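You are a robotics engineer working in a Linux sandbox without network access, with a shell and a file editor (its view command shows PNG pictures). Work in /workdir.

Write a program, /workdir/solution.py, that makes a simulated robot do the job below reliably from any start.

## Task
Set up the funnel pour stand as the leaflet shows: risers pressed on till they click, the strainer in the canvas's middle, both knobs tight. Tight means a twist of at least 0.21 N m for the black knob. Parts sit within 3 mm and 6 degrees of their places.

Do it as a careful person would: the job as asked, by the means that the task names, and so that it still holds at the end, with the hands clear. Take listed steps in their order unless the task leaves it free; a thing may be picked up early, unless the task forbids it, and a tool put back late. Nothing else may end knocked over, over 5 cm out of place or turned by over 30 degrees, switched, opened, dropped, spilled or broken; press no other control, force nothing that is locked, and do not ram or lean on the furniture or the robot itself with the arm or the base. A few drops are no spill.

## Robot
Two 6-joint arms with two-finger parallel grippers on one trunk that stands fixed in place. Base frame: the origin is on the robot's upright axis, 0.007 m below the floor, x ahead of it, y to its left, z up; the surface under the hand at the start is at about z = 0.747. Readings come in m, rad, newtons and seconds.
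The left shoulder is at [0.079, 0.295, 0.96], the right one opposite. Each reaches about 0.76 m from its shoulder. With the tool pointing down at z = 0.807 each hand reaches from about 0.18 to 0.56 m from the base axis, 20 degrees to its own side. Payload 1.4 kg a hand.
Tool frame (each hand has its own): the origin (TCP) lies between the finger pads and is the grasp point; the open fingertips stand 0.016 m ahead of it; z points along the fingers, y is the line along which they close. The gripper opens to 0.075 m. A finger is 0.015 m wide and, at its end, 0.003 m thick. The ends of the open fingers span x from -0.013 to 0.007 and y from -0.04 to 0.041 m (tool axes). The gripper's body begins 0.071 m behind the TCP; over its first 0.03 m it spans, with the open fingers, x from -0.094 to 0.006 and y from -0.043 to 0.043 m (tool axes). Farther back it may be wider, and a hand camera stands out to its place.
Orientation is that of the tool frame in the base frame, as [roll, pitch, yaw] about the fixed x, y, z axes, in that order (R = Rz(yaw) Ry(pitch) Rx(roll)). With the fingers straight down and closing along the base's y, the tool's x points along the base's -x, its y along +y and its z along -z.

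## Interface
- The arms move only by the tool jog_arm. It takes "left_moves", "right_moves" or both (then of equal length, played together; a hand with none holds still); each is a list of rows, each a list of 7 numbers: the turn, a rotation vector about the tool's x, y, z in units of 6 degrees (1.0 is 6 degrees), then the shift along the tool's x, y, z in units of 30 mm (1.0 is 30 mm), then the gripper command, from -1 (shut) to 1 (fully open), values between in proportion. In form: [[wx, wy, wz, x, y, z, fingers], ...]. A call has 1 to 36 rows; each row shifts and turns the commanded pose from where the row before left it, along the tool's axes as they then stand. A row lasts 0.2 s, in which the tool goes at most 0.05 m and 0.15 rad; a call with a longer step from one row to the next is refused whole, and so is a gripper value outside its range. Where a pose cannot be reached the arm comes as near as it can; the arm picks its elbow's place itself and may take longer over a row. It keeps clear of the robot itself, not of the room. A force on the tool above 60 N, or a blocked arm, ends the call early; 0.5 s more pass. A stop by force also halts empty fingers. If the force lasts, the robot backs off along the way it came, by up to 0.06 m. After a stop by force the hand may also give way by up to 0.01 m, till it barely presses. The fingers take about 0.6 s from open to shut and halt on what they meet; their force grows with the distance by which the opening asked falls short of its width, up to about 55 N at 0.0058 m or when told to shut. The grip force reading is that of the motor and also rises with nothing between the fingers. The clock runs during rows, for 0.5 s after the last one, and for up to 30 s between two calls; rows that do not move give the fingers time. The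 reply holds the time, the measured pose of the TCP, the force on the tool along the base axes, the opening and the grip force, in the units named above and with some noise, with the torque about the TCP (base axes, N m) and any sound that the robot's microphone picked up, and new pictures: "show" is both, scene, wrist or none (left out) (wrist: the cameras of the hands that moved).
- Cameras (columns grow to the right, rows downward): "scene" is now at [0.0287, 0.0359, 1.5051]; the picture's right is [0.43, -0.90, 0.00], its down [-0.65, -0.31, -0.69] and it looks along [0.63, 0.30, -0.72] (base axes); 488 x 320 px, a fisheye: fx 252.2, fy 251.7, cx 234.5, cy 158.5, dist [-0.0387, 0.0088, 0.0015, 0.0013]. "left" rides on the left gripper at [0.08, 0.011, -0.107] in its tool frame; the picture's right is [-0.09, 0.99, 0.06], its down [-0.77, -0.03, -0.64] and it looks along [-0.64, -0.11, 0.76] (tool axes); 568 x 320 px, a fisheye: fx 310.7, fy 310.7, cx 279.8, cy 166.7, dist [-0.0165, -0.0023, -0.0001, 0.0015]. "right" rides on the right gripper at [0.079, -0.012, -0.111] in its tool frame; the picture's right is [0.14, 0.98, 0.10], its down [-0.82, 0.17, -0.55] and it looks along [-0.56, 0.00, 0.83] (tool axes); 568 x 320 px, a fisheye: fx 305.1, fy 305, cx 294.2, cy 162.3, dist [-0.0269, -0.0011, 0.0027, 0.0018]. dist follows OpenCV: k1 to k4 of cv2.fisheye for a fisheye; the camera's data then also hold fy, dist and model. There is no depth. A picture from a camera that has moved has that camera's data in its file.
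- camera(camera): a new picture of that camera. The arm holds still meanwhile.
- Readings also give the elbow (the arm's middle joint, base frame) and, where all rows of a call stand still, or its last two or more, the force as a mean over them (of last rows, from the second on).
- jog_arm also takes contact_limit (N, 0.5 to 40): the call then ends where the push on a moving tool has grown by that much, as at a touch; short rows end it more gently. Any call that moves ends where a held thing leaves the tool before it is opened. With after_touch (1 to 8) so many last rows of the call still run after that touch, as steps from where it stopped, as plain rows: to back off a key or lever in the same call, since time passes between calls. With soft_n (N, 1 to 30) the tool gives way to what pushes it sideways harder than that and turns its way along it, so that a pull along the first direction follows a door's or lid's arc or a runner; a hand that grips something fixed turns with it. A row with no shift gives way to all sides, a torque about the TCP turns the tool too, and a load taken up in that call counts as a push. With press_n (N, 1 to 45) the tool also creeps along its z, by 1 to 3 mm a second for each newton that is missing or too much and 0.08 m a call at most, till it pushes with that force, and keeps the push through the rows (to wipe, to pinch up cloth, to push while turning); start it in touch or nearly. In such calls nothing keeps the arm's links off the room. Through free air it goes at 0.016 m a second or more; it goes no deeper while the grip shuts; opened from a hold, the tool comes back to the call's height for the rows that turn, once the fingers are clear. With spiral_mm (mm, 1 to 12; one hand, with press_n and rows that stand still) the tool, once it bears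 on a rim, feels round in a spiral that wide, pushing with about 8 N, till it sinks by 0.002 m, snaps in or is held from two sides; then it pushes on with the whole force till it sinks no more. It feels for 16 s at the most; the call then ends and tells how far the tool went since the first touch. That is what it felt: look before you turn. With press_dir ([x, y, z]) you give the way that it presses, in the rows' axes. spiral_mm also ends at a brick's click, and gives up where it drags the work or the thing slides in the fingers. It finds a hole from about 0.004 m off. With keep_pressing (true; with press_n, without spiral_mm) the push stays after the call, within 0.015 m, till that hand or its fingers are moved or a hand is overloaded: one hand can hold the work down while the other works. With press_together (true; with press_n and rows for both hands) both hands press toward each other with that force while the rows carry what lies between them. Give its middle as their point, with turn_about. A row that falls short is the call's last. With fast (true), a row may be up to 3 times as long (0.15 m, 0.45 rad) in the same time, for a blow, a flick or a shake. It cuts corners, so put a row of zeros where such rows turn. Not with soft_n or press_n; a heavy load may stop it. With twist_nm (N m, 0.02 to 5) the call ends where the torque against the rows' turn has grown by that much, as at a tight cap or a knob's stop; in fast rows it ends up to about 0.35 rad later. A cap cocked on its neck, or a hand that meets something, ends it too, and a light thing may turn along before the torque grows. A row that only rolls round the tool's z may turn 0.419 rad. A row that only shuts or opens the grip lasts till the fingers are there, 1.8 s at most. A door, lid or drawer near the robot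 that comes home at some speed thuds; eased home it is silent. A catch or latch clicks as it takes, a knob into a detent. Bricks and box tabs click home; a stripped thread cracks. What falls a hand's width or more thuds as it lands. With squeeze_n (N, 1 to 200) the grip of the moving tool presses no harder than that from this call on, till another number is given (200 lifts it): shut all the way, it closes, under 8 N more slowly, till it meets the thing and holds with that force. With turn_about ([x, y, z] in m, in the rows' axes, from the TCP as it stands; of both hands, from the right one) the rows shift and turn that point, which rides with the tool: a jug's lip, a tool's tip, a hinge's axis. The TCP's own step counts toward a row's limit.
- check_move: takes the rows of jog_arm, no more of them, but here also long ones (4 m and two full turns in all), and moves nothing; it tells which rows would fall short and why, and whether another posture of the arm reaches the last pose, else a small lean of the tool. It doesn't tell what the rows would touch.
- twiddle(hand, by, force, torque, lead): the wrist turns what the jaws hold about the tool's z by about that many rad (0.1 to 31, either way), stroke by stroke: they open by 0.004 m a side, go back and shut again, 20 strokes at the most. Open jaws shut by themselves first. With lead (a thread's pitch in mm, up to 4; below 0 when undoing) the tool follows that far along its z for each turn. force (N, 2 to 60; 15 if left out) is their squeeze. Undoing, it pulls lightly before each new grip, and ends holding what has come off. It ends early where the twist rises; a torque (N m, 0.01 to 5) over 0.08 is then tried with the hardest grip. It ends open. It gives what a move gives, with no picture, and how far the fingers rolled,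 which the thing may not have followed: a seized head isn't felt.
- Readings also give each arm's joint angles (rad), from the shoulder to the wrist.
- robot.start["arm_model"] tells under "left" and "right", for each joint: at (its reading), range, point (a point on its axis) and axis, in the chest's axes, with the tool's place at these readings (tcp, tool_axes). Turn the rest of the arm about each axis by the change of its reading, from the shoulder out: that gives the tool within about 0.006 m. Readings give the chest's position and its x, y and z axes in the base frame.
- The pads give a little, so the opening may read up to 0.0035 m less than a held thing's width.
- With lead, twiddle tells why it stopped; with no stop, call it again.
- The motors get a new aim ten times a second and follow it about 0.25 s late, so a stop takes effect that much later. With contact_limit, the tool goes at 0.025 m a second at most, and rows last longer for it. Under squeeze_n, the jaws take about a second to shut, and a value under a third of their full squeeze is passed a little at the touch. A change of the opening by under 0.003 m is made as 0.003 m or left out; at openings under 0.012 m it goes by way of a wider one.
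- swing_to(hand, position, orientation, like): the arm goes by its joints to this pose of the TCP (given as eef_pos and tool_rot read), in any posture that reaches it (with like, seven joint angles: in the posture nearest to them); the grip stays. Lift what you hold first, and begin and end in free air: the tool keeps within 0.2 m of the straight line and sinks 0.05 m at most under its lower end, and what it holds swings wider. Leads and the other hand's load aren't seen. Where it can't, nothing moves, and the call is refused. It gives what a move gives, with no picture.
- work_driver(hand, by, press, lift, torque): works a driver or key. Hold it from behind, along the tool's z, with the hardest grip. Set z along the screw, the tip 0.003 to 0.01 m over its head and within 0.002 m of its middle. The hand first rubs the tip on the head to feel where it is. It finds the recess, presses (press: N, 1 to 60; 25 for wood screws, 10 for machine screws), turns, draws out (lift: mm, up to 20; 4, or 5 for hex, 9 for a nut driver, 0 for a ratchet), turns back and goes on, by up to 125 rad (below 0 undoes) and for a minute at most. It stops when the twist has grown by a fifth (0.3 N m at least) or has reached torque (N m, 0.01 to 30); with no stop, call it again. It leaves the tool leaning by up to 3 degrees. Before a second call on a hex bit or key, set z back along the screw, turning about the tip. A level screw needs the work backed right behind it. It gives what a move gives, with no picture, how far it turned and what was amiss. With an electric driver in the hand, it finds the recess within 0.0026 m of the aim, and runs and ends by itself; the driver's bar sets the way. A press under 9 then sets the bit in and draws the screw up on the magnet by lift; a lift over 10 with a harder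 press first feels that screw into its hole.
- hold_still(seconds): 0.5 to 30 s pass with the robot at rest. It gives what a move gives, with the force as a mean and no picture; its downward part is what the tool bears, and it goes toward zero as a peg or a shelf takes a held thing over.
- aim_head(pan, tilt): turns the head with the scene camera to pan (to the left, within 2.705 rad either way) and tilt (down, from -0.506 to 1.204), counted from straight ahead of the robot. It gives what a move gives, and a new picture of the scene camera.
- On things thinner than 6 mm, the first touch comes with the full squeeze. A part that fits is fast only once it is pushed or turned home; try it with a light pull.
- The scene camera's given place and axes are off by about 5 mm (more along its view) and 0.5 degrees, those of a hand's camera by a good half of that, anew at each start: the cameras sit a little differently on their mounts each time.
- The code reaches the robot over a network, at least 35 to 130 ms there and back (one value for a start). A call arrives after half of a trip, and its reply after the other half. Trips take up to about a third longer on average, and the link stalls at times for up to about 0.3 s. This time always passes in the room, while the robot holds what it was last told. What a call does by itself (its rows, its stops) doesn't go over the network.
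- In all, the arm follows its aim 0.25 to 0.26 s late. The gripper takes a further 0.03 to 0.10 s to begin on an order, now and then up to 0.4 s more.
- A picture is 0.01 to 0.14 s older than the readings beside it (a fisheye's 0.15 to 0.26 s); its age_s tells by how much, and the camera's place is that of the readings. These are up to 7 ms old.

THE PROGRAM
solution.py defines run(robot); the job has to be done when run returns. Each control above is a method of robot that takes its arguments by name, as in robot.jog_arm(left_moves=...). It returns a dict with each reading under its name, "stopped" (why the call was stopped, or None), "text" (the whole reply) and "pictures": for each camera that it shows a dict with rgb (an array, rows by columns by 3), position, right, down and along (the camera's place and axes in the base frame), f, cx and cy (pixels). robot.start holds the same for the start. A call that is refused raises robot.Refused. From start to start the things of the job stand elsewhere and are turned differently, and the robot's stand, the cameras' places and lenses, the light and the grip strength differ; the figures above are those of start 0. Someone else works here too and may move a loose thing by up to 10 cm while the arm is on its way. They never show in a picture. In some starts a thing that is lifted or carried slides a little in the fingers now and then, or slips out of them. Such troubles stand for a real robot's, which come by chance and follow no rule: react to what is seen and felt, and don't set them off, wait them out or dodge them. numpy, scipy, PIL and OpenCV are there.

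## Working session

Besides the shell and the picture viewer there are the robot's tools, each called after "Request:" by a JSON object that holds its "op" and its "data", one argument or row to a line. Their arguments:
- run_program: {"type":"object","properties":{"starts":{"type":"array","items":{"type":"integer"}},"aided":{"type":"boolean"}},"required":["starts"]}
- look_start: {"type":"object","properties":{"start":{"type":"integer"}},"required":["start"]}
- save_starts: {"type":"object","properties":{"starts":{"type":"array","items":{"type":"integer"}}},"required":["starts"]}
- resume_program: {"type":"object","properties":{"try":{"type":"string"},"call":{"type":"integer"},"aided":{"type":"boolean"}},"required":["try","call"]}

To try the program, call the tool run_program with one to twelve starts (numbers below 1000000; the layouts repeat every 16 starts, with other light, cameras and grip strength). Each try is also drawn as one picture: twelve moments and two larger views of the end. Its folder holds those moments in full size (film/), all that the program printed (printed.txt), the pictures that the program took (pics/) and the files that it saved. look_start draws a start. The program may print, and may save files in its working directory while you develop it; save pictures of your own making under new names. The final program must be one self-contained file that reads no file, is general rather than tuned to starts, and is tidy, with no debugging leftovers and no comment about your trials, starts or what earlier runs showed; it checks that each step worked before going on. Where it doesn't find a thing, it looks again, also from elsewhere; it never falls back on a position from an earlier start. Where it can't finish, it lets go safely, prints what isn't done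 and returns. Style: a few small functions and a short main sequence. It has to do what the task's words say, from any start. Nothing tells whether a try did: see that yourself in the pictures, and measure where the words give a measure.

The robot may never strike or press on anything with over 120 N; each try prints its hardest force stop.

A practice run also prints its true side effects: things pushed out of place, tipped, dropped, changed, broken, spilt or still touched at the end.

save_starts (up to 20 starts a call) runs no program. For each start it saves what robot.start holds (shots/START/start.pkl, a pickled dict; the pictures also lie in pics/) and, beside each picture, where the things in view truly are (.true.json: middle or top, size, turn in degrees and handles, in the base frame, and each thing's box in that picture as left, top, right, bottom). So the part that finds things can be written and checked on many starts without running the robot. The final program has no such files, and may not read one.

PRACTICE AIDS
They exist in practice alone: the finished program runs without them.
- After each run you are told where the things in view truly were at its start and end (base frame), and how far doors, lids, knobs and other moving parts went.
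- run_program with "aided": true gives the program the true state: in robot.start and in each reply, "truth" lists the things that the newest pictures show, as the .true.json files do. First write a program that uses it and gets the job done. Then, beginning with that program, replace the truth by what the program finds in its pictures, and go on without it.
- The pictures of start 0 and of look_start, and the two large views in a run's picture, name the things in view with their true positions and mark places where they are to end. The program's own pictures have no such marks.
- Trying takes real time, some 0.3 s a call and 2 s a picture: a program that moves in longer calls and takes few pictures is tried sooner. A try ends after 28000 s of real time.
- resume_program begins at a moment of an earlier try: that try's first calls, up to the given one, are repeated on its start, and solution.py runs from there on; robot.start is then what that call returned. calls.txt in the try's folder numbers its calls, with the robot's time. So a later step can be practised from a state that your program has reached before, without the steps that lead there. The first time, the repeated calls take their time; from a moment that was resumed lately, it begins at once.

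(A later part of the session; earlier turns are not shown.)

```bash
cd /workdir && cat src/c_models.py src/d_arm.py
```

```text
# ---------------------------------------------------------------- the robot's shape and joints

FINGER_OUTLINE = np.array([(6.0, 23.1, -63), (8.2, 22.3, -52.7), (7.6, 6.35, -12.9), (7.4, 1.8, 13.4),
                           (5.5, 0.05, 16.85), (-7.15, -0.45, 13.3), (-41.7, 1.2, -27.4)])
FINGER_TIP = np.array([(7, 0, 16), (7, 2, 16), (-7, 0, 15), (-7, 2, 15), (7, 2, -65), (7, 14, -65), (-74, 2, -65)])
FINGER_ROOT = np.array([(7.5, 1, -12), (7.5, 6, -12), (8, 23, -53), (8, 23, -70), (8, 3, -70), (-40, 3, -70)])
FINGERS = {side: Shape([piece * [1, side, 1] for piece in (FINGER_TIP, FINGER_ROOT)]) for side in (1, -1)}
SLIDE = Shape([box((-94, -18), 58, (-90, -60)), box((-20, 8), (-60, 0), (-80, -61))])
LINKS = [Shape([box((-100, -20), 40, (-30, 270))], step=1000), Shape([box((-80, 36), 38, (-36, 110))], step=1000),
         Shape([box((-80, -8), 36, (-200, -80)), box((0, 100), 30, (-136, -95))], step=1000), Shape([box(36, 40, (0, 300))], step=1000)]

# Balls (x, y, z, radius) that fill the moving parts, for keeping clear of things.
FINGER_BALLS = MM * np.array([(5, 1, 14, 2), (-5, 1, 13, 2), (3.5, 1, 4, 3.5), (-11, 1, 4, 3.5), (2, 2, -8, 5),
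                              (-10, 2, -8, 5), (-20, 2, -8, 5), (0, 5, -22, 7), (-16, 4, -22, 6), (-31, 3, -22, 6),
                              (-2, 8, -38, 10), (-24, 7, -38, 9), (-44, 4, -38, 8), (-4, 12, -56, 12),
                              (-30, 11, -56, 11), (-58, 9, -56, 10), (-84, 6, -66, 10)])
HAND_BALLS = MM * np.array([(x, y, -80, 15) for x in (-79, -44, -9) for y in (-31, 0, 31)]
                           + [(x, y, -70, 10) for x in (-84, -56, -28, -2) for y in (-49, 49)]
                           + [(-44, 0, z, 31) for z in (-110, -140, -170)]
                           + [(20, 0, -105, 14), (50, 0, -110, 14), (84, -12, -118, 16), (84, 12, -118, 16)])
WRIST_BALLS = MM * np.array([(0, 0, 0, 36), (-20, 0, 40, 34), (-45, 0, 74, 34)])
FOREARM_BALLS = MM * np.array([(-60, 0, z, 33) for z in (60, 110, 160, 205)])
UPPER_ARM_BALLS = MM * np.array([(0, 0, z, 38) for z in (155, 210, 264)])
TRUNK = Shape([box(172, 430, (700, 856))] + [lathe((85, 850), (85, 990), x=60, y=y, sides=12) for y in (-300, 300)], step=1000)

JOINT_LOW = np.array([-2.583, -1.535, 0.3, -1.535, 0.035, -2.059])
JOINT_HIGH = np.array([3.019, 2.059, 3.054, 1.535, 3.106, 2.059])
UPRIGHT, DOWN = np.eye(4), turn(np.pi * Y)


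def hand_blockers(tool, width):
    return [(SLIDE, tool)] + [(FINGERS[side], tool @ shift(side * width / 2 * Y)) for side in FINGERS]


def finger_outline(width):
    return Shape([], [((FINGER_OUTLINE + width / MM / 2 * Y) * [1, side, 1], X) for side in (1, -1)], step=2)


def links(side, q):
    """The poses of forearm, wrist, tool and upper arm at joint angles q, for the right (side 1) or left (-1) arm."""
    q = np.moveaxis(q, -1, 0)
    shoulder = shift(0.06, -0.3 * side, 0.96) @ spin(Z, side * q[0]) @ shift(0.02 * X) @ spin(Y, q[1])
    forearm = shoulder @ shift(0.264 * Z) @ spin(Y, q[2])
    wrist = forearm @ shift(-0.06, 0, 0.245) @ spin(Y, q[3])
    roll = wrist @ shift(0.074 * Z) @ spin(X, side * (q[4] - np.pi / 2)) @ spin(Z, side * q[5])
    return forearm, wrist, roll @ shift(0.044, 0, 0.1663), shoulder


def joint_angles(side, tool):
    """The inverse of links. A pose out of reach gives an elbow angle below its limit."""
    R = tool[..., :3, :3]
    x, y, z = np.moveaxis(tool[..., :3, 3] - R @ [0.044, 0, 0.1663] - [0.06, -0.3 * side, 0.96], -1, 0)
    bearing = np.arctan2(y, x)
    R = spin(Z, -bearing)[..., :3, :3] @ R
    pitch = np.arctan2(R[..., 0, 2], R[..., 2, 2]) % (2 * np.pi)
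    yaw, roll = -np.arcsin(R[..., 1, 2].clip(-1, 1)), np.arctan2(R[..., 1, 0], R[..., 1, 1])
    out, up = np.hypot(x, y) - 0.02 - 0.074 * np.sin(pitch), z - 0.074 * np.cos(pitch)
    upper, fore = 0.264, np.hypot(0.06, 0.245)
    bend = np.arccos(((out ** 2 + up ** 2 - upper ** 2 - fore ** 2) / (2 * upper * fore)).clip(-1, 1))
    shoulder = np.arctan2(out, up) - np.arctan2(fore * np.sin(bend), upper + fore * np.cos(bend))
    elbow = bend + np.arctan2(0.06, 0.245)
    return np.stack([side * bearing, shoulder, elbow, pitch - shoulder - elbow, np.pi / 2 + side * yaw, side * roll], -1)


def strain(q):
    """A cost that grows as joints near their limits."""
    room = np.minimum(q - JOINT_LOW, JOINT_HIGH - q)
    return np.where(room.min(axis=-1) > 0.05, np.maximum([0.25, 0.25, 0.7, 0.25, 0.25, 0.25] - room, 0) ** 2 @ [40, 40, 14, 40, 40, 40], np.inf)


# ---------------------------------------------------------------- the kit

def grips(points, tilts, depth, leans=(0,)):
    """Tool poses in a part's frame that close along its y on a point, depth ahead of the TCP."""
    return np.array([shift(np.array(point) * MM) @ spin(X, lean * DEG) @ spin(Y, tilt * DEG) @ DOWN @ shift(-depth * MM * Z)
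                     for point in points for lean in leans for tilt in tilts])


def lying(tilt, height, middle):
    """A resting pose: the part's axis tilted, with the point at `middle` along it at `height`."""
    return shift(height * MM * Z) @ spin(Y, tilt * DEG) @ shift(-middle * MM * Z)


def prised(dip):
    """The pose of a canvas in shut fingers that dip, against a level one that prises them apart."""
    tip = np.array([CANVAS_BITE - 75, 0, 17]) * MM
    return shift(tip) @ spin(Y, dip) @ shift(-tip - (CANVAS_BITE * np.sin(dip) + 17 * (np.cos(dip) - 1)) / 2 * MM * Z)


class Kind:
    """What is known of a sort of thing. `sides` counts its equal turns about its own z."""

    def __init__(self, shape, sides, rests=(UPRIGHT,), grips=None, squeeze=200):
        self.shape, self.sides, self.grips, self.squeeze = shape, sides, grips, squeeze
        self.spare, self.weight, self.foot = 0.016, 0.0, np.zeros(3)
        self.play = np.array([2 * MM, 0.7 * MM, 2 * MM, 0.015, 0.06, 0.015])
        self.spins = self.turns = spin(Z, np.arange(sides) * 2 * np.pi / sides)
        self.rests, self.steady, self.drops, self.swivel, self.sways = rests, rests[:1], self.spins, 0, []
        self.body = self.detail = shape

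    def width(self, grips):
        return np.ptp(apply(inv(grips), self.shape.corners)[..., 1], axis=-1)


ROUND = 24
PAN_FLOOR, POST_LENGTH, SPAN, PEG = 8.5, 126.0, 125.0, 42.0
PAN_FITTINGS = ([box((s * SPAN - 17, s * SPAN + 17), 17, (PAN_FLOOR, 34)) for s in (-1, 1)]
                + [lathe((4.05, PAN_FLOOR), (4.05, 18.2), x=a * PEG, y=b * PEG, sides=12) for a in (-1, 1) for b in (-1, 1)]
                + [box(60, (-95.4, -90.3), (11.6, 20))])
SOCKET_MOUTHS = [hole(14.55, 34, x=s * SPAN, sides=4) for s in (-1, 1)]
PAN_RIM = np.vstack([lathe((10, 0), (12, 17), (11, 19), x=a * 142.3, y=b * 82.8, sides=16) for a in (-1, 1) for b in (-1, 1)])
PAN_DETAIL = Shape(PAN_FITTINGS, SOCKET_MOUTHS, step=3)
PAN_BODY = Shape([*PAN_FITTINGS, box(155, 95, (0, PAN_FLOOR))]
                 + [box(*span, (0, 20)) * [s, s, 1] for s in (-1, 1) for span in ((155, (89, 95)), ((149, 155), 95))])
PAN = Kind(Shape(PAN_FITTINGS, SOCKET_MOUTHS, [PAN_RIM], step=8), 1)
STAND = Kind(Shape([box(100, 30, (0, 4)), box(100, 22, (4, 36))], [hole(10, 36, x=x) for x in (-70, 0, 70)], step=8, bold=2), 2)
LEAFLET = Kind(Shape([np.array([(x, y, z) for y in (-210, 210) for x, z in ((-67, 0), (67, 265), (67, 0))], float)], step=12), 1)
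REST = Kind(Shape([box(35, 35, (0, 50))], step=6), 4)
TRESTLE = Kind(Shape([box(84, 6, (0, 14))] + [box((x - 6, x + 6), 30, (0, 14)) for x in (-90, 90)], step=8), 2)

RISER = Kind(Shape([lathe((15, 0), (15, 30)), lathe((6.7, 30), (6.7, 36.5), (3.8, 39))], [hole(4.5, 0, -Z)]), ROUND,
             [lying(90, 15, 19.5), UPRIGHT], np.concatenate([grips([(0, 0, 18)], np.arange(-135, 136, 7.5), 7),
                                                   shift(19.5 * MM * Z) @ spin(X, [-np.pi / 2, np.pi / 2]) @ shift(-8 * MM * Z)]))
KNOB = Kind(Shape([lathe((15.8, 5), (15.8, 16), sides=8), lathe((9, 0), (9, 5))], [hole(4.1, 16), hole(4.1, 0, -Z)]), 8,
            [UPRIGHT], grips([(0, 0, 11.5)], np.arange(-67.5, 46, 7.5), 9.5), 30)
STRAINER = Kind(Shape([lathe((18.6, 0), (25.8, 24.5))]), ROUND,
                [UPRIGHT], grips([(0, 0, 24)], np.arange(-60, 53, 7.5), 5), 7)
FUNNEL = Kind(Shape([lathe((3.8, 0), (8.9, 16), (8.9, 25)), lathe((12.4, 25), (12.4, 27), (23, 51), (23, 66))]), ROUND,
              [UPRIGHT, lying(71, 14.3, 33), lying(180, 33, 33)], grips([(0, 0, 58)], np.arange(-120, 121, 7.5), 4), 30)
POST = Kind(Shape([box(9.6, 9.6, (0, POST_LENGTH)), lathe((3.7, POST_LENGTH), (3.6, 142), sides=12)], step=6), 4,
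            [lying(90, 10, 71)], np.concatenate([grips([(0, 0, 65), (0, 0, 90), (0, 0, 112)], np.arange(-130, 131, 5), 10.5),
                                              grips([(0, 0, 20), (0, 0, 40)], (-115, -90, -65, 65, 90, 115), 10.5)]))
BRIDGE = Kind(Shape([box(145, 17.8, (0, 10))], [hole(4.5, 10, x=x) for x in (-SPAN, SPAN)]
                    + [hole(9.6, 10, x=x) for x in (-56, 0, 56)], step=8, bold=3), 2,
              [shift(14 * MM * Z), UPRIGHT], np.concatenate([grips([(-66, 0, 6)], np.arange(-45, 31, 7.5), 11),
                                                             grips([(-66, 0, 6)], np.arange(-30, -7, 7.5), 11, (-10, 10, -16, 16))]))
CANVAS_BITE = 23  # by which the fingertips reach over the canvas's edge; any deeper, they would wedge its rest in the frame
CANVAS_EDGE = [shift((CANVAS_BITE - 91) * MM, y * MM, 8.5 * MM) @ spin(Z, yaw * DEG) @ spin(Y, np.pi / 2) @ spin(Z, roll * DEG)
               for y in (-10, 0, 10) for yaw in range(-30, 31, 15) for roll in (-90, 90)]
CANVAS = Kind(Shape([box(75, 75, (0, 17))], step=8), 4, [shift(36 * MM * Z)], np.array(CANVAS_EDGE), 30)
CANVAS.spins = np.array([side @ prised(dip * DEG) for side in CANVAS.spins for dip in (15, 20, 25, 30, 35)])
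CANVAS.spare, BRIDGE.foot = 0.028, -SPAN * MM * X
RISER.drops = np.array([side @ shift(abs(tilt) * 0.25 * MM * Z) @ spin(Y, tilt * DEG)
                        for side in RISER.spins for tilt in (0, -15, 15, -22.5, 22.5)])
KNOB.sways, BRIDGE.sways = spin(Z, [-0.4, -0.86]), [shift(BRIDGE.foot + 0.024 * Z) @ spin(Y, -0.1) @ shift(-BRIDGE.foot)]
PAN.body, PAN.detail, FUNNEL.detail = PAN_BODY, PAN_DETAIL, Shape(FUNNEL.shape.pieces, [hole(21.5, 66)])
POST.weight, BRIDGE.weight, CANVAS.weight = 1.2, 0.6, 0.6
POST.play = BRIDGE.play = POST.play * [0.6, 0.5, 0.6, 0.5, 0.1, 0.5]
FUNNEL.play = FUNNEL.play * [1, 1.5, 1, 3, 1.5, 3]
POST.swivel = BRIDGE.swivel = CANVAS.swivel = FUNNEL.swivel = 9
RISER.steady, FUNNEL.steady, BRIDGE.steady, CANVAS.steady = RISER.rests, FUNNEL.rests[1:2], [], []

# Colours: the lowest and highest redness, yellowness and brightness against the table.
WHITE, BLACK = ((-0.1, -0.1, -0.5), (0.16, 0.24, 2)), ((-0.1, -0.15, -3), (0.16, 0.2, -0.5))
YELLOW, WOOD = ((0.05, 0.8, -0.6), (0.4, 4, 2)), ((0.1, 0.2, -1.0), (0.6, 1.4, 0.5))
PINK, PURPLE = ((0.45, -0.2, -0.5), (1.1, 0.3, 1)), ((0.45, -1.2, -3), (2.0, -0.05, -0.3))
TEAL, PALE = ((-2.5, -1.2, -3), (-0.5, -0.1, 0.2)), ((-0.1, -0.1, -0.7), (0.25, 0.36, 2))
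KIT = [("leaflet", LEAFLET, WHITE), ("drip pan", PAN, WHITE), ("canvas", CANVAS, WHITE), ("bridge", BRIDGE, WOOD),
       ("funnel stand", STAND, WOOD), ("strainer", STRAINER, PINK), ("purple funnel", FUNNEL, PURPLE),
       ("teal funnel", FUNNEL, TEAL), *[("riser", RISER, YELLOW)] * 4, *[("post", POST, WHITE)] * 2,
       ("white funnel", FUNNEL, PALE), *[("knob", KNOB, BLACK)] * 2]


# ---------------------------------------------------------------- the arms

OPEN = 0.075
FRICTION = np.array([6.5, 6, 7, 9, 11, 11]) / 1000  # rad by which a joint's command leads before it moves
LOAD_FRICTION, DROOP = np.array([(0, 46, 32, 60, 60, 0), (0, 10, 27, 0, 0, 0)]) / 1000  # the same, per metre of gravity's lever
PLAY = np.array([3.5, 2.1, 0.6, 1.4, 2.5, 1.5]) / 1000  # rad by which a motor leads its link
STIFFNESS = np.array([80, 80, 80, 10, 10, 10])  # N m per rad of lead
FINENESS = np.array([10, 10, 10, 1, 1, 1])  # of the tool's readings, against those of the joints
NEAR = np.array([0.8 * MM, 0.8 * MM, 2.2 * MM, 0.025, 0.025, 0.012])  # how far off the tool counts as there
BERTH, HEADROOM = 0.035, 0.1  # where it can, the hand keeps so far from what tips easily, and so high over the table
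LONGEST_LEAD = 0.228  # by which the commanded pose may lie off the tool
# The hand is lifted by the shoulder, by the elbow, or by both while it swings off to its own side.
RAISES = np.array([(0, -0.1, 0, 0.1, 0, 0), (0, 0, -0.12, 0.12, 0, 0), (-0.09, -0.04, -0.03, 0.07, 0, 0)])
OUTLOOKS = np.array([spin(Z, yaw * DEG) @ spin(X, lean * DEG) @ spin(Y, tilt * DEG) @ DOWN
                     for yaw in range(0, 360, 15) for tilt in range(-30, 46, 15) for lean in range(-60, 61, 20)])


class Failure(Exception):
    """The job can't be finished."""


class Trouble(Failure):
    """A step didn't work; the part's job starts over from a fresh look."""


class Arm:
    """One arm. Joint angles q are as its motors read them; tool poses are where the tool truly is."""

    def __init__(self, robot, name, bench):
        self.robot, self.name, self.bench = robot, name, bench
        self.side = 1 if name == "right" else -1
        self.error, self.q, self.held, self.hold = np.zeros(9), np.zeros(6), None, None
        self.note(robot.start)
        self.aim, self.opening, self.view = self.motors, OPEN, View(robot.start["pictures"][name])
        self.parked = joint_angles(self.side, shift(0.16, -0.54 * self.side, 1.0) @ spin(Z, -1.1 * self.side) @ DOWN)
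        self.mount = self.given_mount = inv(self.reading) @ self.view.pose

    def note(self, reply):
        self.reply, self.width = reply, reply[self.name + "_gripper_width"]
        self.bench.clicked |= "snap" in reply["text"]
        roll, pitch, yaw = reply[self.name + "_tool_rot"]
        self.reading = shift(reply[self.name + "_eef_pos"]) @ spin(Z, yaw) @ spin(Y, pitch) @ spin(X, roll)
        coarse = np.delete(reply[self.name + "_joint angles"], 2)
        slope = self.levers(coarse, (0, 0, 0)) * FINENESS
        self.motors = coarse + np.linalg.solve(slope @ slope.T + np.eye(6), slope @ (gap(links(self.side, coarse)[2], self.reading) * FINENESS))
        self.q = self.q.clip(self.motors - PLAY, self.motors + PLAY)
        if self.held:
            self.held.pose = self.tool @ self.hold

    def frames(self, q):
        return [shift(self.error[6:]) @ link for link in links(self.side, q + self.error[:6])]

    def joints(self, tool):
        return joint_angles(self.side, shift(-self.error[6:]) @ tool) - self.error[:6]

    @property
    def tool(self):
        return self.frames(self.q)[2]

    @property
    def body(self):
        return hand_blockers(self.tool, self.width) + list(zip(LINKS, self.frames(self.q)))

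    @property
    def other(self):
        return self.bench.arms[self.side > 0]

    @property
    def away(self):
        return abs(self.q - self.parked).max() < 0.2

    def levers(self, q, point=(-0.044, 0, -0.12)):
        """How a point in the tool's frame (by default the hand's middle) shifts and turns with each joint."""
        *moved, still = links(self.side, q + 1e-5 * np.eye(7, 6))[2] @ shift(point)
        return np.array([gap(still, pose) for pose in moved]) / 1e-5

    def drag(self, q):
        """The leads that the joints need against friction and against gravity."""
        lever = self.levers(q)[:, 2]
        load = self.held.kind.weight * self.levers(q, apply(self.hold, self.held.kind.shape.centre))[:, 2] if self.held else 0
        return FRICTION + LOAD_FRICTION * abs(lever), DROOP * lever + load / STIFFNESS

    def balls(self, q, opening, load=np.zeros((0, 4))):
        """The centres and radii of the balls that fill the arm at joint angles q."""
        forearm, wrist, tool, upper_arm = self.frames(q)
        half = np.multiply.outer(opening, shift(Y / 2) - np.eye(4))
        groups = ((tool, HAND_BALLS), (tool + tool @ half, FINGER_BALLS), (tool - tool @ half, FINGER_BALLS * [1, -1, 1, 1]),
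                  (wrist, WRIST_BALLS), (forearm, FOREARM_BALLS), (upper_arm, UPPER_ARM_BALLS), (tool, load))
        return np.concatenate([apply(pose, balls[:, :3]) for pose, balls in groups], axis=1), np.concatenate([balls[:, 3] for _, balls in groups])

    def effort(self, tools, opening, ignore=None, headroom=-BERTH):
        """A cost for each tool pose; infinite where it is out of reach or in something's way."""
        bench, q = self.bench, self.joints(tools)
        cost = strain(q)
        fine = np.isfinite(cost)
        if fine.any():
            balls = self.balls(q[fine], np.broadcast_to(opening, cost.shape)[fine])
            tight = np.maximum(1 - clearance(balls, bench.obstacles(ignore), 0.02, bench.table) / np.minimum(2 * MM + 1.2 * balls[1], 0.02), 0)
            cost[fine] += np.where(tight.max(axis=1) < 0.96, 4 * tight.max(axis=1) ** 3 + 0.5 * (tight ** 2).sum(axis=1), np.inf)
            cost[fine] += 10 * (1 - clearance(balls, bench.wobbly(ignore), BERTH, bench.table + headroom).min(axis=1) / BERTH) ** 2
        return cost

    def jog(self, aims, openings=None, **options):
        """Sends the commanded pose through these joint angles, one row each."""
        poses, openings = links(self.side, np.array([self.aim, *aims]))[2], openings or [self.opening] * len(aims)
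        rows = [np.r_[rotvec(step) / (6 * DEG), step[:3, 3] / 0.03, 2 * opening / OPEN - 1].round(9).tolist()
                for step, opening in zip(inv(poses[:-1]) @ poses[1:], openings)]
        self.aim, self.opening = aims[-1], openings[-1]
        for first in range(0, len(rows), 36):
            self.note(self.robot.jog_arm(**{self.name + "_moves": rows[first:first + 36]}, show="none", **options))
            if self.reply["stopped"]:
                why, self.aim = self.reply["stopped"], self.motors
                self.relax()
                raise Trouble(why)
            if "out of reach" in self.reply["text"]:
                self.relax()
                break
        return self.reply

    def ramp(self, aim, opening, **options):
        """Brings the command to these joint angles, then sets the fingers."""
        aims = np.linspace(self.aim, aim, 2 + int(abs(aim - self.aim).max() / 0.03))[1:]
        self.jog([*aims, aim], [self.opening] * len(aims) + [opening], **options)

    def relax(self):
        """Puts the commanded pose where the tool is."""
        with suppress(self.robot.Refused):
            aim, turned = self.motors, Rotation.from_matrix(self.reading[:3, :3]).as_euler("xyz")
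            self.note(self.robot.swing_to(hand=self.name, position=self.reading[:3, 3].tolist(), orientation=turned.tolist(),
                                          like=np.insert(self.q, 2, 0).tolist()))
            self.aim = aim

    def follow(self, path, pace=0.035, **options):
        """Moves through joint angles, at pace metres a row, with each joint's command leading by its friction and load."""
        aims, here = [self.aim], self.q
        friction, sag = self.drag(here)
        lead = (self.aim - here - sag).clip(-friction - 0.035, friction + 0.035) / friction
        for goal in path:
            sense = np.sign(goal - here) * (abs(goal - here) > 0.0012)
            lead += sense * np.maximum(1 - sense * lead, 0) * np.where(sense * lead > 0.5, 0.4, 1)
            lead[2] *= 1 if sense[2] else 0.5
            for q in np.linspace(here, goal, 2 + int(abs(goal - here).max() / 0.05)):
                friction, sag = self.drag(q)
                aims.append(q + lead * friction + sag)
            here = goal
        aims, self.q = np.array(aims), [self.q, *path][-2]
        poses = links(self.side, aims)[2]
        steps = np.array([gap(a, b) for a, b in zip(poses, poses[1:])])
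        along = np.r_[0, np.cumsum(np.maximum(norm(steps[:, :3], axis=1) / pace, norm(steps[:, 3:], axis=1) / min(0.13, 10 * pace)) + 1e-9)]
        marks = along[-1] - np.r_[np.arange(1.0, along[-1])[::-1], 0.4, 0.1, 0, 0]
        return self.jog(np.column_stack([np.interp(marks, along, joint) for joint in aims.T]), **options)

    def move(self, tool, pace=0.02, **options):
        """Moves the tool in a straight line."""
        step = gap(self.tool, tool)
        parts = np.linspace(0, 1, 2 + int(norm(step[:3]) / 0.03 + norm(step[3:]) / 0.2))[1:]
        return self.follow([self.joints(nudged(self.tool, step * part)) for part in parts], pace, **options)

    def way_to(self, goal, shyness=0.1, target=None):
        """The cost and the stops of a way to joint angles that keeps well clear of everything; shyness is of the other arm."""
        bench, load, other = self.bench, np.zeros((0, 4)), self.other.body
        if self.held:
            points = self.held.kind.shape.points
            load = np.insert(apply(self.hold, points[::1 + len(points) // 60]), 3, 2 * MM, axis=1)
        least, best = np.inf, None
        for (up, down), rise in itertools.product(sorted(itertools.product((0, 1, 2, 3, 5, 7), repeat=2), key=sum), RAISES):
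            if 0.02 * (up + down) < least:
                vias = [(q + k * rise).clip(JOINT_LOW + 0.04, JOINT_HIGH - 0.04) for q, k in ((self.q, up), (goal, down)) if k]
                path = [self.q, *vias, goal]
                q = np.vstack([np.linspace(a, b, 2 + int(abs(b - a).max() / 0.03))[1:] for a, b in zip(path, path[1:])])
                balls = self.balls(q, max(self.width, self.opening), load)
                room, apart, berth, height = (clearance(balls, *among).min(axis=1)[:-1] for among in (
                    (bench.obstacles(self.held), 0.05), (other, 0.09), (bench.wobbly(self.held, target), 0.07), ([], HEADROOM, bench.table)))
                risk = np.exp(-np.min([room, apart, berth - BERTH / 2, height], axis=0) / 0.007)
                cost = 0.02 * (up + down) + (risk + shyness * (1 - apart / 0.09) ** 3 + 0.15 * (1 - height / HEADROOM)).sum()
                if cost < least and len(room): ROOM[0] = (up, down, rise[:2], '%.3f %d/%d apart %.3f berth %.3f' % (room.min(), room.argmin(), len(room), apart.min(), berth.min()))
                least, best = min((least, best), (cost, path[1:]), key=lambda way: way[0])
        ROOM[1] = least
        return least, best

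    def travel(self, goal, target=None):
        """Goes to joint angles, which may be close to a target thing; where the other arm bars the way, gives it a wider berth."""
        self.bench.latest = self
        for shyness in 0.1, 2, 30:
            self.follow(self.way_to(goal, shyness, target)[1])
            if ROOM[1] > 1.5: log("TIGHT", ROOM[1], ROOM[0])
            self.relax()
            if abs(self.q - goal).max() < 0.15:
                return

    def trim(self, tool, near=NEAR):
        """A small move. The big joints go in jerks, so the wrist stands in for them where it can. Tells whether the tool was there already."""
        point = apply(self.hold, self.held.kind.foot) if self.held else 0.01 * Z
        miss, slope = gap(self.tool @ shift(point), tool @ shift(point)) / near, self.levers(self.q, point) / near
        if abs(miss).max() < 1:
            return True
        for used in (0, 0, 0), (0, 1, 0), (0, 1, 1), (1, 0, 0), (1, 1, 0):
            weighted = slope * np.r_[used, 1, 1, 1][:, None] * [3, 3, 1, 1, 1, 1]
            step = np.linalg.lstsq(weighted.T, miss * [3, 3, 1, 1, 1, 1], rcond=1e-4)[0]
            if abs(miss - step @ slope).max() < 0.9 and abs(step).max() < 0.08:
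                self.follow([self.q + step], 0.02)
                break
        else:
            used = (1, 1, 1)
            self.move(tool)
        log("    trim", used, miss * near * 1000, gap(self.tool @ shift(point), tool @ shift(point))[:3] * 1000, (self.aim - self.q - self.drag(self.q)[1]) / self.drag(self.q)[0])
        return False

    def settle(self, tool, near=NEAR):
        return any(self.trim(tool, near) for _ in range(9))

    def touch(self, tool, below, up=Z):
        """Lowers the tool toward a pose, and so far below it, till it bears on something. Returns its height over the pose."""
        heights = [np.inf] * 8
        for _ in range(40):
            heights.append(self.tool[2, 3] - tool[2, 3])
            friction, sag = self.drag(self.q)
            load = (self.aim - self.q - sag - 1.7 * friction)[1]
            slow, stuck = np.subtract([heights[-4], heights[-9]], heights[-1]) < 1.5 * MM
            if heights[-1] < -below or stuck or load > (-0.002 if slow else 0.01):
                break
            self.trim(shift((heights[-1] - 4 * MM) * up) @ tool, NEAR * [1, 1, 0.5, 2, 2, 2])
        return heights[-1]

    def push(self, base, force=0.0):
        """Pushes the held part down, from joint angles base. Far out, the arm only finds the force by leaning outward too."""
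        for slant in np.arange(0, 0.5, 0.02):
            aim = base + self.levers(base, self.hold[:3, 3])[:, :3] @ (slant * self.outward(self.reading[:3, 3]) - Z) * force / STIFFNESS
            if norm(gap(self.reading, links(self.side, aim)[2])[:3]) < LONGEST_LEAD:
                break
        if force: log("  slant", slant)
        self.ramp(aim, self.opening)

    def outward(self, point):
        return unit((point - [0.06, -0.3 * self.side, 0]) * [1, 1, 0])

    def grip(self, opening, squeeze=200):
        """Sets the fingers. The joints' leads are taken off, lest the arm creep on meanwhile."""
        self.ramp(self.motors + self.drag(self.q)[1], min(opening, OPEN), squeeze_n=squeeze)

    def look(self, *hints):
        """A picture from the hand's camera; it also tells how a held part sits in the fingers. Hints are other holds to try."""
        view = View(self.robot.camera(camera=self.name)["pictures"][self.name])
        if self.held and self.held.kind is not CANVAS:
            kind, view.pose, view.blockers = self.held.kind, self.mount, hand_blockers(np.eye(4), self.width)
            hold, score = track(view, kind.detail, self.hold, kind.play, 20)
            if score < 0.5:
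                spread = 0, 0, 0.007, 0, 2.5 * kind.play[4], 0
                slid, other = best_of(track(view, kind.detail, guess, kind.play, 20, spread) for guess in (self.hold, *hints))
                hold = slid if other > score + 0.1 else hold
            log("hold", score, gap(self.hold, hold) * 1000)
            self.hold, self.held.pose = hold, self.tool @ hold
        view.pose, view.blockers = self.tool @ self.mount, hand_blockers(self.tool, self.width) + self.other.body
        return view

    def outlooks(self, point, far, slant=0.0, penalty=lambda sights: 0):
        """Joint angles from which the camera sees a point beyond the fingertips, with a cost for each, the best first."""
        sight = unit(0.03 * Z - self.mount[:3, 3])
        tools = np.concatenate([shift(point) @ OUTLOOKS @ shift(-self.mount[:3, 3] - k * far * sight) for k in (1, 1.3, 1.7)])
        q, sights = self.joints(tools), tools[:, :3, :3] @ sight
        cost = np.repeat([0, 0.8, 2], len(OUTLOOKS)) + 0.15 * abs(q - self.q).max(axis=1)
        cost += (2 + 16 * slant) * (np.arccos(-sights[:, 2]) - slant) ** 2 + penalty(sights)
        best = np.argsort(cost + strain(q))[:600]
        cost = cost[best] + self.effort(shift(-0.02 * Z) @ tools[best], OPEN, None, HEADROOM - BERTH - 0.02) / 2 + strain(q[best]) / 2
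        order = np.argsort(cost)[:np.isfinite(cost).sum()]
        return q[best][order], cost[order]
```

```bash
cd /workdir && cat src/e_bench.py src/f_plan.py
```

```text
# ---------------------------------------------------------------- the bench

FOUND, SURE = 0.32, 0.45  # the lowest scores that count as a sighting, and as a sure one
FLOORS = {PAN: PAN_FLOOR * MM, CANVAS: 17 * MM}


class Thing:
    def __init__(self, name, kind, colour):
        self.name, self.kind, self.colour = name, kind, colour
        self.pose = self.origin = None
        self.seen = self.placed = self.perched = self.badly_held = False
        self.wound, self.twists = 0.0, []

    @property
    def centre(self):
        return apply(self.pose, self.kind.shape.centre)


class Bench:
    """The table, what is on it and the two arms that work there."""

    def __init__(self, robot):
        self.robot, self.table, self.top, self.head_error = robot, 0.74, None, np.eye(4)
        self.things = [Thing(*entry) for entry in KIT]
        self.pan, = self.named("drip pan")
        self.setbacks, self.clicked, self.latest, self.loose_knob, self.doubts = 0, False, None, None, []
        self.arms = [Arm(robot, name, self) for name in ("right", "left")]

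    @property
    def holder(self):
        return next((arm for arm in self.arms if arm.held), None)

    @property
    def placed(self):
        return [thing for thing in self.things if thing.placed]

    def stand(self, *shells):
        """The pan's fittings and all that is placed on them, as one shape."""
        return joined([(thing.kind.detail, inv(self.pan.pose) @ thing.pose) for thing in self.placed], shells)

    def named(self, name):
        return [thing for thing in self.things if thing.name == name]

    def obstacles(self, *ignored):
        return [(TRUNK, UPRIGHT)] + [(t.kind.body, t.pose) for t in self.things if t not in ignored and t.pose is not None]

    def wobbly(self, *ignored):
        """The funnels that stand on their spouts."""
        return [(shape, pose) for shape, pose in self.obstacles(*ignored, *self.placed) if shape is FUNNEL.body and pose[2, 2] > 0.9]

    def cover(self, *ignored):
        return self.obstacles(*ignored, *self.named("support"))

    def move(self, thing, pose):
        """Notes a thing's new pose; the pan and what is placed on it go together."""
        if thing.placed:
            step = pose @ inv(thing.pose)
            for other in self.things:
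                other.pose = step @ other.pose if other.placed else other.pose
        thing.pose = pose

    def level(self, point):
        """The height of what lies under a point: the table, the pan's floor or the canvas on its risers."""
        floors = [t.pose[2, 3] + FLOORS[t.kind] for t in self.things if t.placed and t.kind in FLOORS
                  and (abs(apply(inv(t.pose), point)[:2]) < t.kind.shape.half[:2]).all()]
        return max(floors, default=self.table)

    def search(self, view, thing, middle, span):
        view.others = self.cover(thing)
        level = self.table if max(span) > 0.15 else self.level(middle)
        score, pose = search(view, thing, np.r_[middle[:2], level], span)
        if pose is not None:
            pose = stud_first(view, thing, pose)
            pose[2, 3] += max(level - thing.kind.shape.bottom(pose), 0)
        return score, pose

    def use(self, arm):
        """Gets every other arm out of the way; the one that came last goes first."""
        for other in sorted(self.arms, key=lambda other: other is not self.latest):
            if other is not arm and not other.away:
                other.travel(other.parked)
        return arm

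    def look_down(self, y):
        """The head's picture of the table around a line straight ahead, y to the left."""
        view = View(self.robot.aim_head(pan=1.8 * y, tilt=1.0)["pictures"]["scene"])
        view.pose, view.blockers = self.head_error @ view.pose, [(TRUNK, shift(-0.012 * X)), *self.arms[0].body, *self.arms[1].body]
        return view

    def look_at(self, point, far, choice=0):
        """A hand's picture of a point; each choice looks from another side."""
        options = [(cost + 2 * arm.away, arm, q)
                   for arm in self.arms for q, cost in zip(*arm.outlooks(point, far, (0.4, 0.55, 0.1)[choice]))]
        if not options:
            raise Trouble("no hand can look there")
        for _ in range(choice + 1):
            _, arm, q = min(options, key=lambda option: option[0])
            options = [option for option in options if option[1] is not arm or norm(option[2] - q) > 1.0] or options
        arm.opening = arm.opening if arm.held else OPEN
        self.use(arm).travel(q)
        return arm.look()


def survey(bench, things):
    """Finds things with the head's camera."""
    bench.use(None)
    views = {y: bench.look_down(y) for y in (0.25, -0.25)}
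    for thing in things:
        x, depth = (0.78, 0.15) if thing.kind is LEAFLET else (0.49, 0.32)
        found = [(*bench.search(view, thing, (x, y), (depth, 0.32)), view) for y, view in views.items()]
        score, pose, view = max(found, key=lambda entry: entry[0])
        if thing is bench.pan:
            stripe = np.linspace((-0.05, -0.093, 0.018), (0.05, -0.093, 0.018), 9)
            pose = max(pose, pose @ spin(Z, np.pi), key=lambda p: tint(view.sample(view.rgb, view.project(apply(p, stripe))))[:, 0].mean())
        bench.move(thing, pose)
        log("survey", thing.name, score, thing.centre, thing.pose[:3, 2])
    return views


def survey_stand(bench):
    """Looks with the head whether the stand has been moved, and if so, where to."""
    bench.use(None)
    last, shape = shift(*bench.pan.pose[:2, 3], bench.table) @ heading(bench.pan.pose), bench.stand(PAN_RIM)
    view = bench.look_down(last[1, 3])
    view.others = bench.cover(*bench.placed)
    guesses = [pose for _, pose in sweep(view, shape, last @ spin(Z, np.arange(-45, 46, 3) * DEG), (0.12, 0.12), lambda points: 1 + 0 * points[..., 0])]
    pose, score = best_of(track(view, shape, guess, RESTING, 6) for guess in (last, *guesses))
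    moved = score > FOUND and norm(gap(last, pose) * [1, 1, 0, 0, 0, 0.15]) > 0.012
    log("stand", score, track(view, shape, last, RESTING, 6)[1], gap(last, pose) * 1000, moved)
    bench.move(bench.pan, shift(*pose[:2, 3], bench.table) @ heading(pose) if moved else last)
    return moved


def review(bench, view, thing):
    """Brings the poses of a thing's loose neighbours up to date."""
    for other in bench.things:
        if other.pose is not None and not other.placed and other is not thing and other.kind is not TRESTLE:
            if other.kind.body.distance(apply(inv(other.pose), thing.centre[None]))[0] < 0.1 + thing.kind.shape.radius / 2:
                if other.kind is LEAFLET:
                    view.others = bench.cover(other)
                    pose, score = track(view, LEAFLET.shape, other.pose, RESTING[:5] + [0.02], 20, (0.015, 0.015, 0, 0, 0, 0))
                elif view.shows(other.centre[None]).all():
                    score, pose = bench.search(view, other, other.centre, [0.06 if other.kind is FUNNEL else 0.025] * 2)
                else:
                    continue
                log("  review", other.name, score, pose is not None and (apply(pose, other.kind.shape.centre) - other.centre) * 1000)
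                if score > FOUND + 0.05:
                    other.pose, other.seen = pose, True


def hunt(bench, thing):
    """Looks the table over with the hands' cameras, and takes what is most like the thing."""
    last = bench.pan.centre if thing.pose is None else thing.centre
    spots = [np.array([x, bench.pan.centre[1] + y, bench.table]) for x in (0.34, 0.62) for y in (-0.42, -0.22, 0, 0.28)]
    best = 0.0
    for spot in sorted(spots, key=lambda spot: norm(spot - last)):
        score, pose = bench.search(bench.look_at(spot, 0.32), thing, spot, (0.17, 0.17))
        log("hunt", thing.name, spot, score, pose is not None and pose[:3, 3])
        if score > best:
            best, thing.pose = max((best, thing.pose), (score - 0.05 * (norm(pose[:3, 3] - last) > 0.15), pose), key=lambda found: found[0])
        if best > SURE:
            break


def locate(bench, thing, rounds=3, sure=SURE):
    """Finds a loose thing from close by; where it is gone, looks for it all over. Tells whether it is found."""
    for attempt in range(rounds):
        if attempt or thing.pose is None:
            hunt(bench, thing)
        for choice in range(3):
            before = thing.centre
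            view = bench.look_at(before, 0.23 + 0.4 * thing.kind.shape.radius, choice)
            review(bench, view, thing)
            score, pose = bench.search(view, thing, before, (0.025, 0.025))
            if score < SURE:
                score, pose = max((score, pose), bench.search(view, thing, before, (0.12, 0.12)), key=lambda found: found[0])
            log("locate", thing.name, score, pose is not None and ((apply(pose, thing.kind.shape.centre) - before) * 1000, pose[:3, 2]))
            confirmed = choice and score > FOUND - 0.04 and norm(apply(pose, thing.kind.shape.centre) - before) < 6 * MM
            if score > FOUND or confirmed:
                thing.pose = pose
                if norm(thing.centre - before) < 0.035 and (score > sure - 0.03 * choice or attempt or confirmed and thing.kind is FUNNEL):
                    return True
            elif choice:
                break
    thing.pose = None
    return False


def sight_pan(bench, view):
    guess, slack = bench.pan.pose, [0.02] * 3 + [0.1] * 3
    rough = best_of(fit([view], PAN.shape, move @ guess, slack, widths=(8, 5, 2.5, 1.3)) for move in slide(view, PAN.shape, guess, 44, 3))
    return fit([view], PAN_DETAIL, rough[0], slack, widths=(3, 2, 1.3))


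def calibrate(bench):
    """Finds each arm's joint errors, its camera's seat and the pan's pose from pictures of the pan."""
    first, sightings = bench.pan.pose, []
    spread = np.r_[0.008, 0.008, 0.008, 0.01, np.tile([0.015, 0.015, 0.012, 0.05, 0.03, 0.06, 0.007, 0.007, 0.007], 2)]

    def misfit(x):
        values = x * spread
        bench.pan.pose = nudged(first, np.r_[values[:3], 0, 0, values[3]])
        bench.arms[0].error, bench.arms[1].error = values[4:13], values[13:]
        return np.concatenate([x] + [weight @ gap(arm.frames(q)[2] @ arm.mount @ seen, bench.pan.pose) for arm, q, seen, weight in sightings])

    x = np.zeros(len(spread))
    for arm in bench.arms:
        choices, cost = bench.use(arm).outlooks(bench.pan.centre, 0.29)
        apart, views = np.full(len(choices), 2.0), []
        while len(views) < 8 and sum(s[0] is arm for s in sightings) < 5:
            goal = choices[np.argmax(apart - 0.3 * cost)]
            apart = np.minimum(apart, norm(choices - goal, axis=1))
            arm.travel(goal)
            view = arm.look()
            pose, score, info = sight_pan(bench, view)
            if score > 0.45:
                noise = 4 * inv(info + np.eye(6)) + np.diag([0.8 * MM] * 3 + [0.3 * DEG] * 3) ** 2
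                sightings.append((arm, arm.q, inv(view.pose) @ pose, np.linalg.cholesky(inv(noise)).T))
            log("sight", arm.name, score, gap(pose, bench.pan.pose) * 1000)
            view.pose, view.blockers = arm.given_mount, []
            views.append(view)
            seat = fit(views, finger_outline(OPEN), np.eye(4), [0.003] * 3 + [0.004] * 3, widths=(12, 8, 5, 2.5, 1.3))[0]
            arm.mount = inv(seat) @ arm.given_mount
            x = least_squares(misfit, x).x
            misfit(x)
            bench.table = bench.pan.pose[2, 3]
        if sum(s[0] is arm for s in sightings) < 3:
            return False
    log("calibrated", x, misfit(x)[len(x):].std(), bench.pan.pose[:3, 3])
    return True


def take_stock(bench):
    """Finds everything, and ties arms and cameras to the pan, which has to lie still meanwhile."""
    for _ in range(4):
        for thing in bench.things:
            thing.pose = None
        survey(bench, bench.things)
        seen = bench.pan.pose
        if calibrate(bench):
            known = bench.pan.pose
            survey(bench, [bench.pan])
            if norm(gap(seen, bench.pan.pose)[:2]) < 0.012:
                break
    else:
        raise Trouble("the hands' cameras don't find the drip pan")
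    bench.head_error = shift(gap(seen, known)[:3])
    for thing in bench.things:
        thing.pose = bench.head_error @ thing.pose
        thing.pose[2, 3] = bench.table + min(thing.kind.rests, key=lambda rest: abs(rest[2, 2] - thing.pose[2, 2]))[2, 3]
    bench.pan.pose, bench.pan.seen, bench.pan.placed = known, True, True
    for thing in bench.things:
        if not thing.seen and thing.kind.grips is not None:
            locate(bench, thing, 2)
    for name, kind in ("canvas", REST), ("bridge", TRESTLE):
        part, = bench.named(name)
        if part.pose is None:
            raise Trouble("the %s isn't to be found" % name)
        bench.things.append(Thing("support", kind, WOOD))
        bench.things[-1].pose = part.pose @ inv(part.kind.rests[0])
    sides = ConvexHull([t.centre[:2] for t in bench.things if t.pose is not None]).equations
    spots = np.mgrid[0.2:0.7:0.02, -0.6:0.6:0.02, 1:2].reshape(3, -1).T
    spots = spots[(spots @ sides.T).max(axis=1) < 0] * [1, 1, bench.table]
    bench.top = spots[BRIDGE.shape.distance(apply(inv(part.pose), spots)) > 0.045, :2]


# ---------------------------------------------------------------- choosing how to hold and pass a part

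BACK, LIFT = 0.04, 0.04
PASS_COST = 6.0
PINCHES = np.concatenate([spin(Z, yaw * DEG) @ grips([(0, 0, 4)], np.arange(-60, 61, 2.5), depth, (0, -15, 15))
                          for yaw in range(0, 360, 10) for depth in (11, 14)])
RAKES = np.array([spin(Z, yaw * DEG) @ spin(Y, tilt * DEG) @ DOWN @ spin(Z, roll * DEG) @ shift(-0.016 * Z)
                  for yaw in range(-16, 17, 4) for tilt in range(-70, -20, 2) for roll in range(-90, 91, 10)])
SIGHT_LINE = np.linspace((0.06, 0, -0.11), (0.016, 0, -0.022), 5)  # from the camera to a part, as the hand comes near


def handholds(arm, thing, pose, turns, grips, upright=2.0, sways=()):
    """For each grip on a thing at a pose: the lowest cost over the thing's turns, and that tool pose."""
    tools = pose @ turns[:, None] @ grips
    cost = upright * (1 + tools[..., 2, 2]) + 8 * tools[..., 2, 1] ** 2 + 40 * (1 - turns[:, None, 2, 2])
    cost[(tools[..., 2, 2] > 0.01) | (tools[..., 2, :] @ [-0.04, 0, -0.08, 1] < arm.bench.table + 0.03)] = np.inf
    opening = np.broadcast_to(np.minimum(thing.kind.width(grips) + thing.kind.spare, OPEN), cost.shape)
    swayed = [pose @ (turns @ sway)[:, None] @ grips for sway in sways]
    for moved in tools, tools @ shift(-BACK * Z), shift(LIFT * Z) @ tools, *swayed:
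        fine = np.isfinite(cost)
        cost[fine] += arm.effort(moved[fine], opening[fine], thing) * (1 if moved is tools else 0.4)
    fine = np.isfinite(cost)
    cost[fine] += 6 * (distance(arm.bench.cover(thing), apply(tools[fine], SIGHT_LINE), 0.01).min(axis=1) < 5 * MM)
    return cost.min(axis=0), tools[cost.argmin(axis=0), np.arange(len(grips))]


def blindness(kind, grips):
    """A cost for grips with which the hand's camera doesn't look down on the upright part's foot."""
    x, _, z = (apply(inv(grips), kind.foot[None])[:, 0] - [0.08, 0, -0.11]).T
    aside = np.maximum(abs(np.arctan2(-x, z) - 35 * DEG) - 15 * DEG, 0)
    flat = np.maximum(np.arccos(grips[:, 2, :3] @ [0.57, 0, -0.82]) - 42 * DEG, 0)
    return np.where(aside < 12 * DEG, 50 * aside ** 2 + 25 * flat ** 3, np.inf)


def awkwardness(bench, thing):
    if thing.pose is None:
        return np.inf
    return min(handholds(arm, thing, thing.pose, thing.kind.spins, thing.kind.grips)[0].min() for arm in bench.arms)


def pinches(bench, thing):
    """The handiest of all fingertip grips on a thing, for when no proper grip reaches it."""
    places = apply(thing.pose, np.outer([0.012, 0.065, 0.115], Z)) if thing.kind is POST else [thing.centre]
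    tips = np.concatenate([inv(thing.pose) @ shift(place) @ PINCHES for place in places])
    tips = tips[thing.kind.width(tips) < thing.kind.width(tips).min() + 0.012]
    cost = np.minimum(*(handholds(arm, thing, thing.pose, UPRIGHT[None], tips)[0] for arm in bench.arms))
    return tips[np.argsort(cost)[:min(5, (cost < 35).sum())]]


def free_spots(bench, thing):
    """Resting poses for a thing on clear parts of the table, well apart."""
    shape, spots = thing.kind.shape, np.insert(bench.top, 2, bench.table + 0.01, axis=1)
    worth = distance(bench.obstacles(thing), spots, shape.radius + 0.05) - 0.1 * abs(spots[:, 0] - 0.4) - 0.03 * abs(spots[:, 1])
    ways = [spin(Z, yaw * DEG) @ rest for rest in thing.kind.steady for yaw in range(0, 30 if rest is UPRIGHT else 360, 30)]
    poses = []
    for _ in range(12):
        spot = spots[worth.argmax()] - 0.01 * Z
        worth[norm(spots - spot, axis=1) < 0.07] = -np.inf
        poses += [shift(spot) @ way for way in ways]
    poses = np.reshape(poses, (-1, 4, 4))
    return poses[distance(bench.obstacles(thing), apply(poses, shape.points[::5]), 0.02).min(axis=1) > 0.016]


def plan(bench, thing, goal):
    """The first leg of the easiest way to the goal: arm, grip, the tool's pose for it, the thing's next pose and whether that is the goal."""
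    def both(poses, turns, **options):
        found = [handholds(arm, thing, pose, turns, grips, **options) for pose in poses for arm in bench.arms]
        return [np.reshape(x, (len(poses), 2, *x[0].shape)) for x in zip(*found)]

    kind, holder = thing.kind, bench.holder
    extra = [inv(holder.hold)] if holder else pinches(bench, thing) if thing.badly_held else []
    off_trestle = kind is BRIDGE and thing.pose[2, 3] < bench.table + 7 * MM
    grips = np.array([*(shift(3.5 * MM * off_trestle * Z) @ kind.grips), *extra])
    (take,), (grasps,) = both(thing.pose[None], kind.spins)
    take += bench.setbacks * np.random.default_rng(bench.setbacks).random(take.shape)  # a retry takes another grip
    if holder:
        take[:], take[bench.arms.index(holder), norm((grips - grips[-1]) * [1, 1, 1, 15], axis=(1, 2)) < 0.07] = np.inf, 0
    put, tools = both(goal[None], kind.spins, upright=60.0 if kind is RISER else 2.0, sways=kind.sways)
    put += blindness(kind, grips)
    if thing.badly_held and len(kind.steady):
        put[..., len(kind.grips):] = np.inf
    spots = free_spots(bench, thing)
    if (take + put).min() > take.min() + put.min() + PASS_COST and len(spots):
        retake, (drop, drop_tools) = both(spots, kind.spins)[0], both(spots, kind.drops)
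        retake[..., len(kind.grips):] = np.inf
        tools = np.concatenate([tools, drop_tools])
        for _ in range(3):
            onward = (retake + put.min(axis=0)).min(axis=(1, 2), keepdims=True)
            put = np.concatenate([put[:1], drop + onward + PASS_COST])
    spot, arm, grip = np.unravel_index((take + put).argmin(), put.shape)
    log("plan", thing.name, "take", take.min(axis=1), "put", put[0].min(axis=1), "total", (take + put).min(), "spot", spot, "arm", arm, "grip", grip,
        take[arm, grip], grasps[arm, grip][:3, 2], tools[spot, arm, grip][:3, 2], tools[spot, arm, grip][:3, 3])
    if not np.isfinite((take + put).min()):
        raise Trouble("no hand can bring the %s to its place" % thing.name)
    return bench.arms[arm], grips[grip], grasps[arm, grip], tools[spot, arm, grip] @ inv(grips[grip]), spot == 0
```

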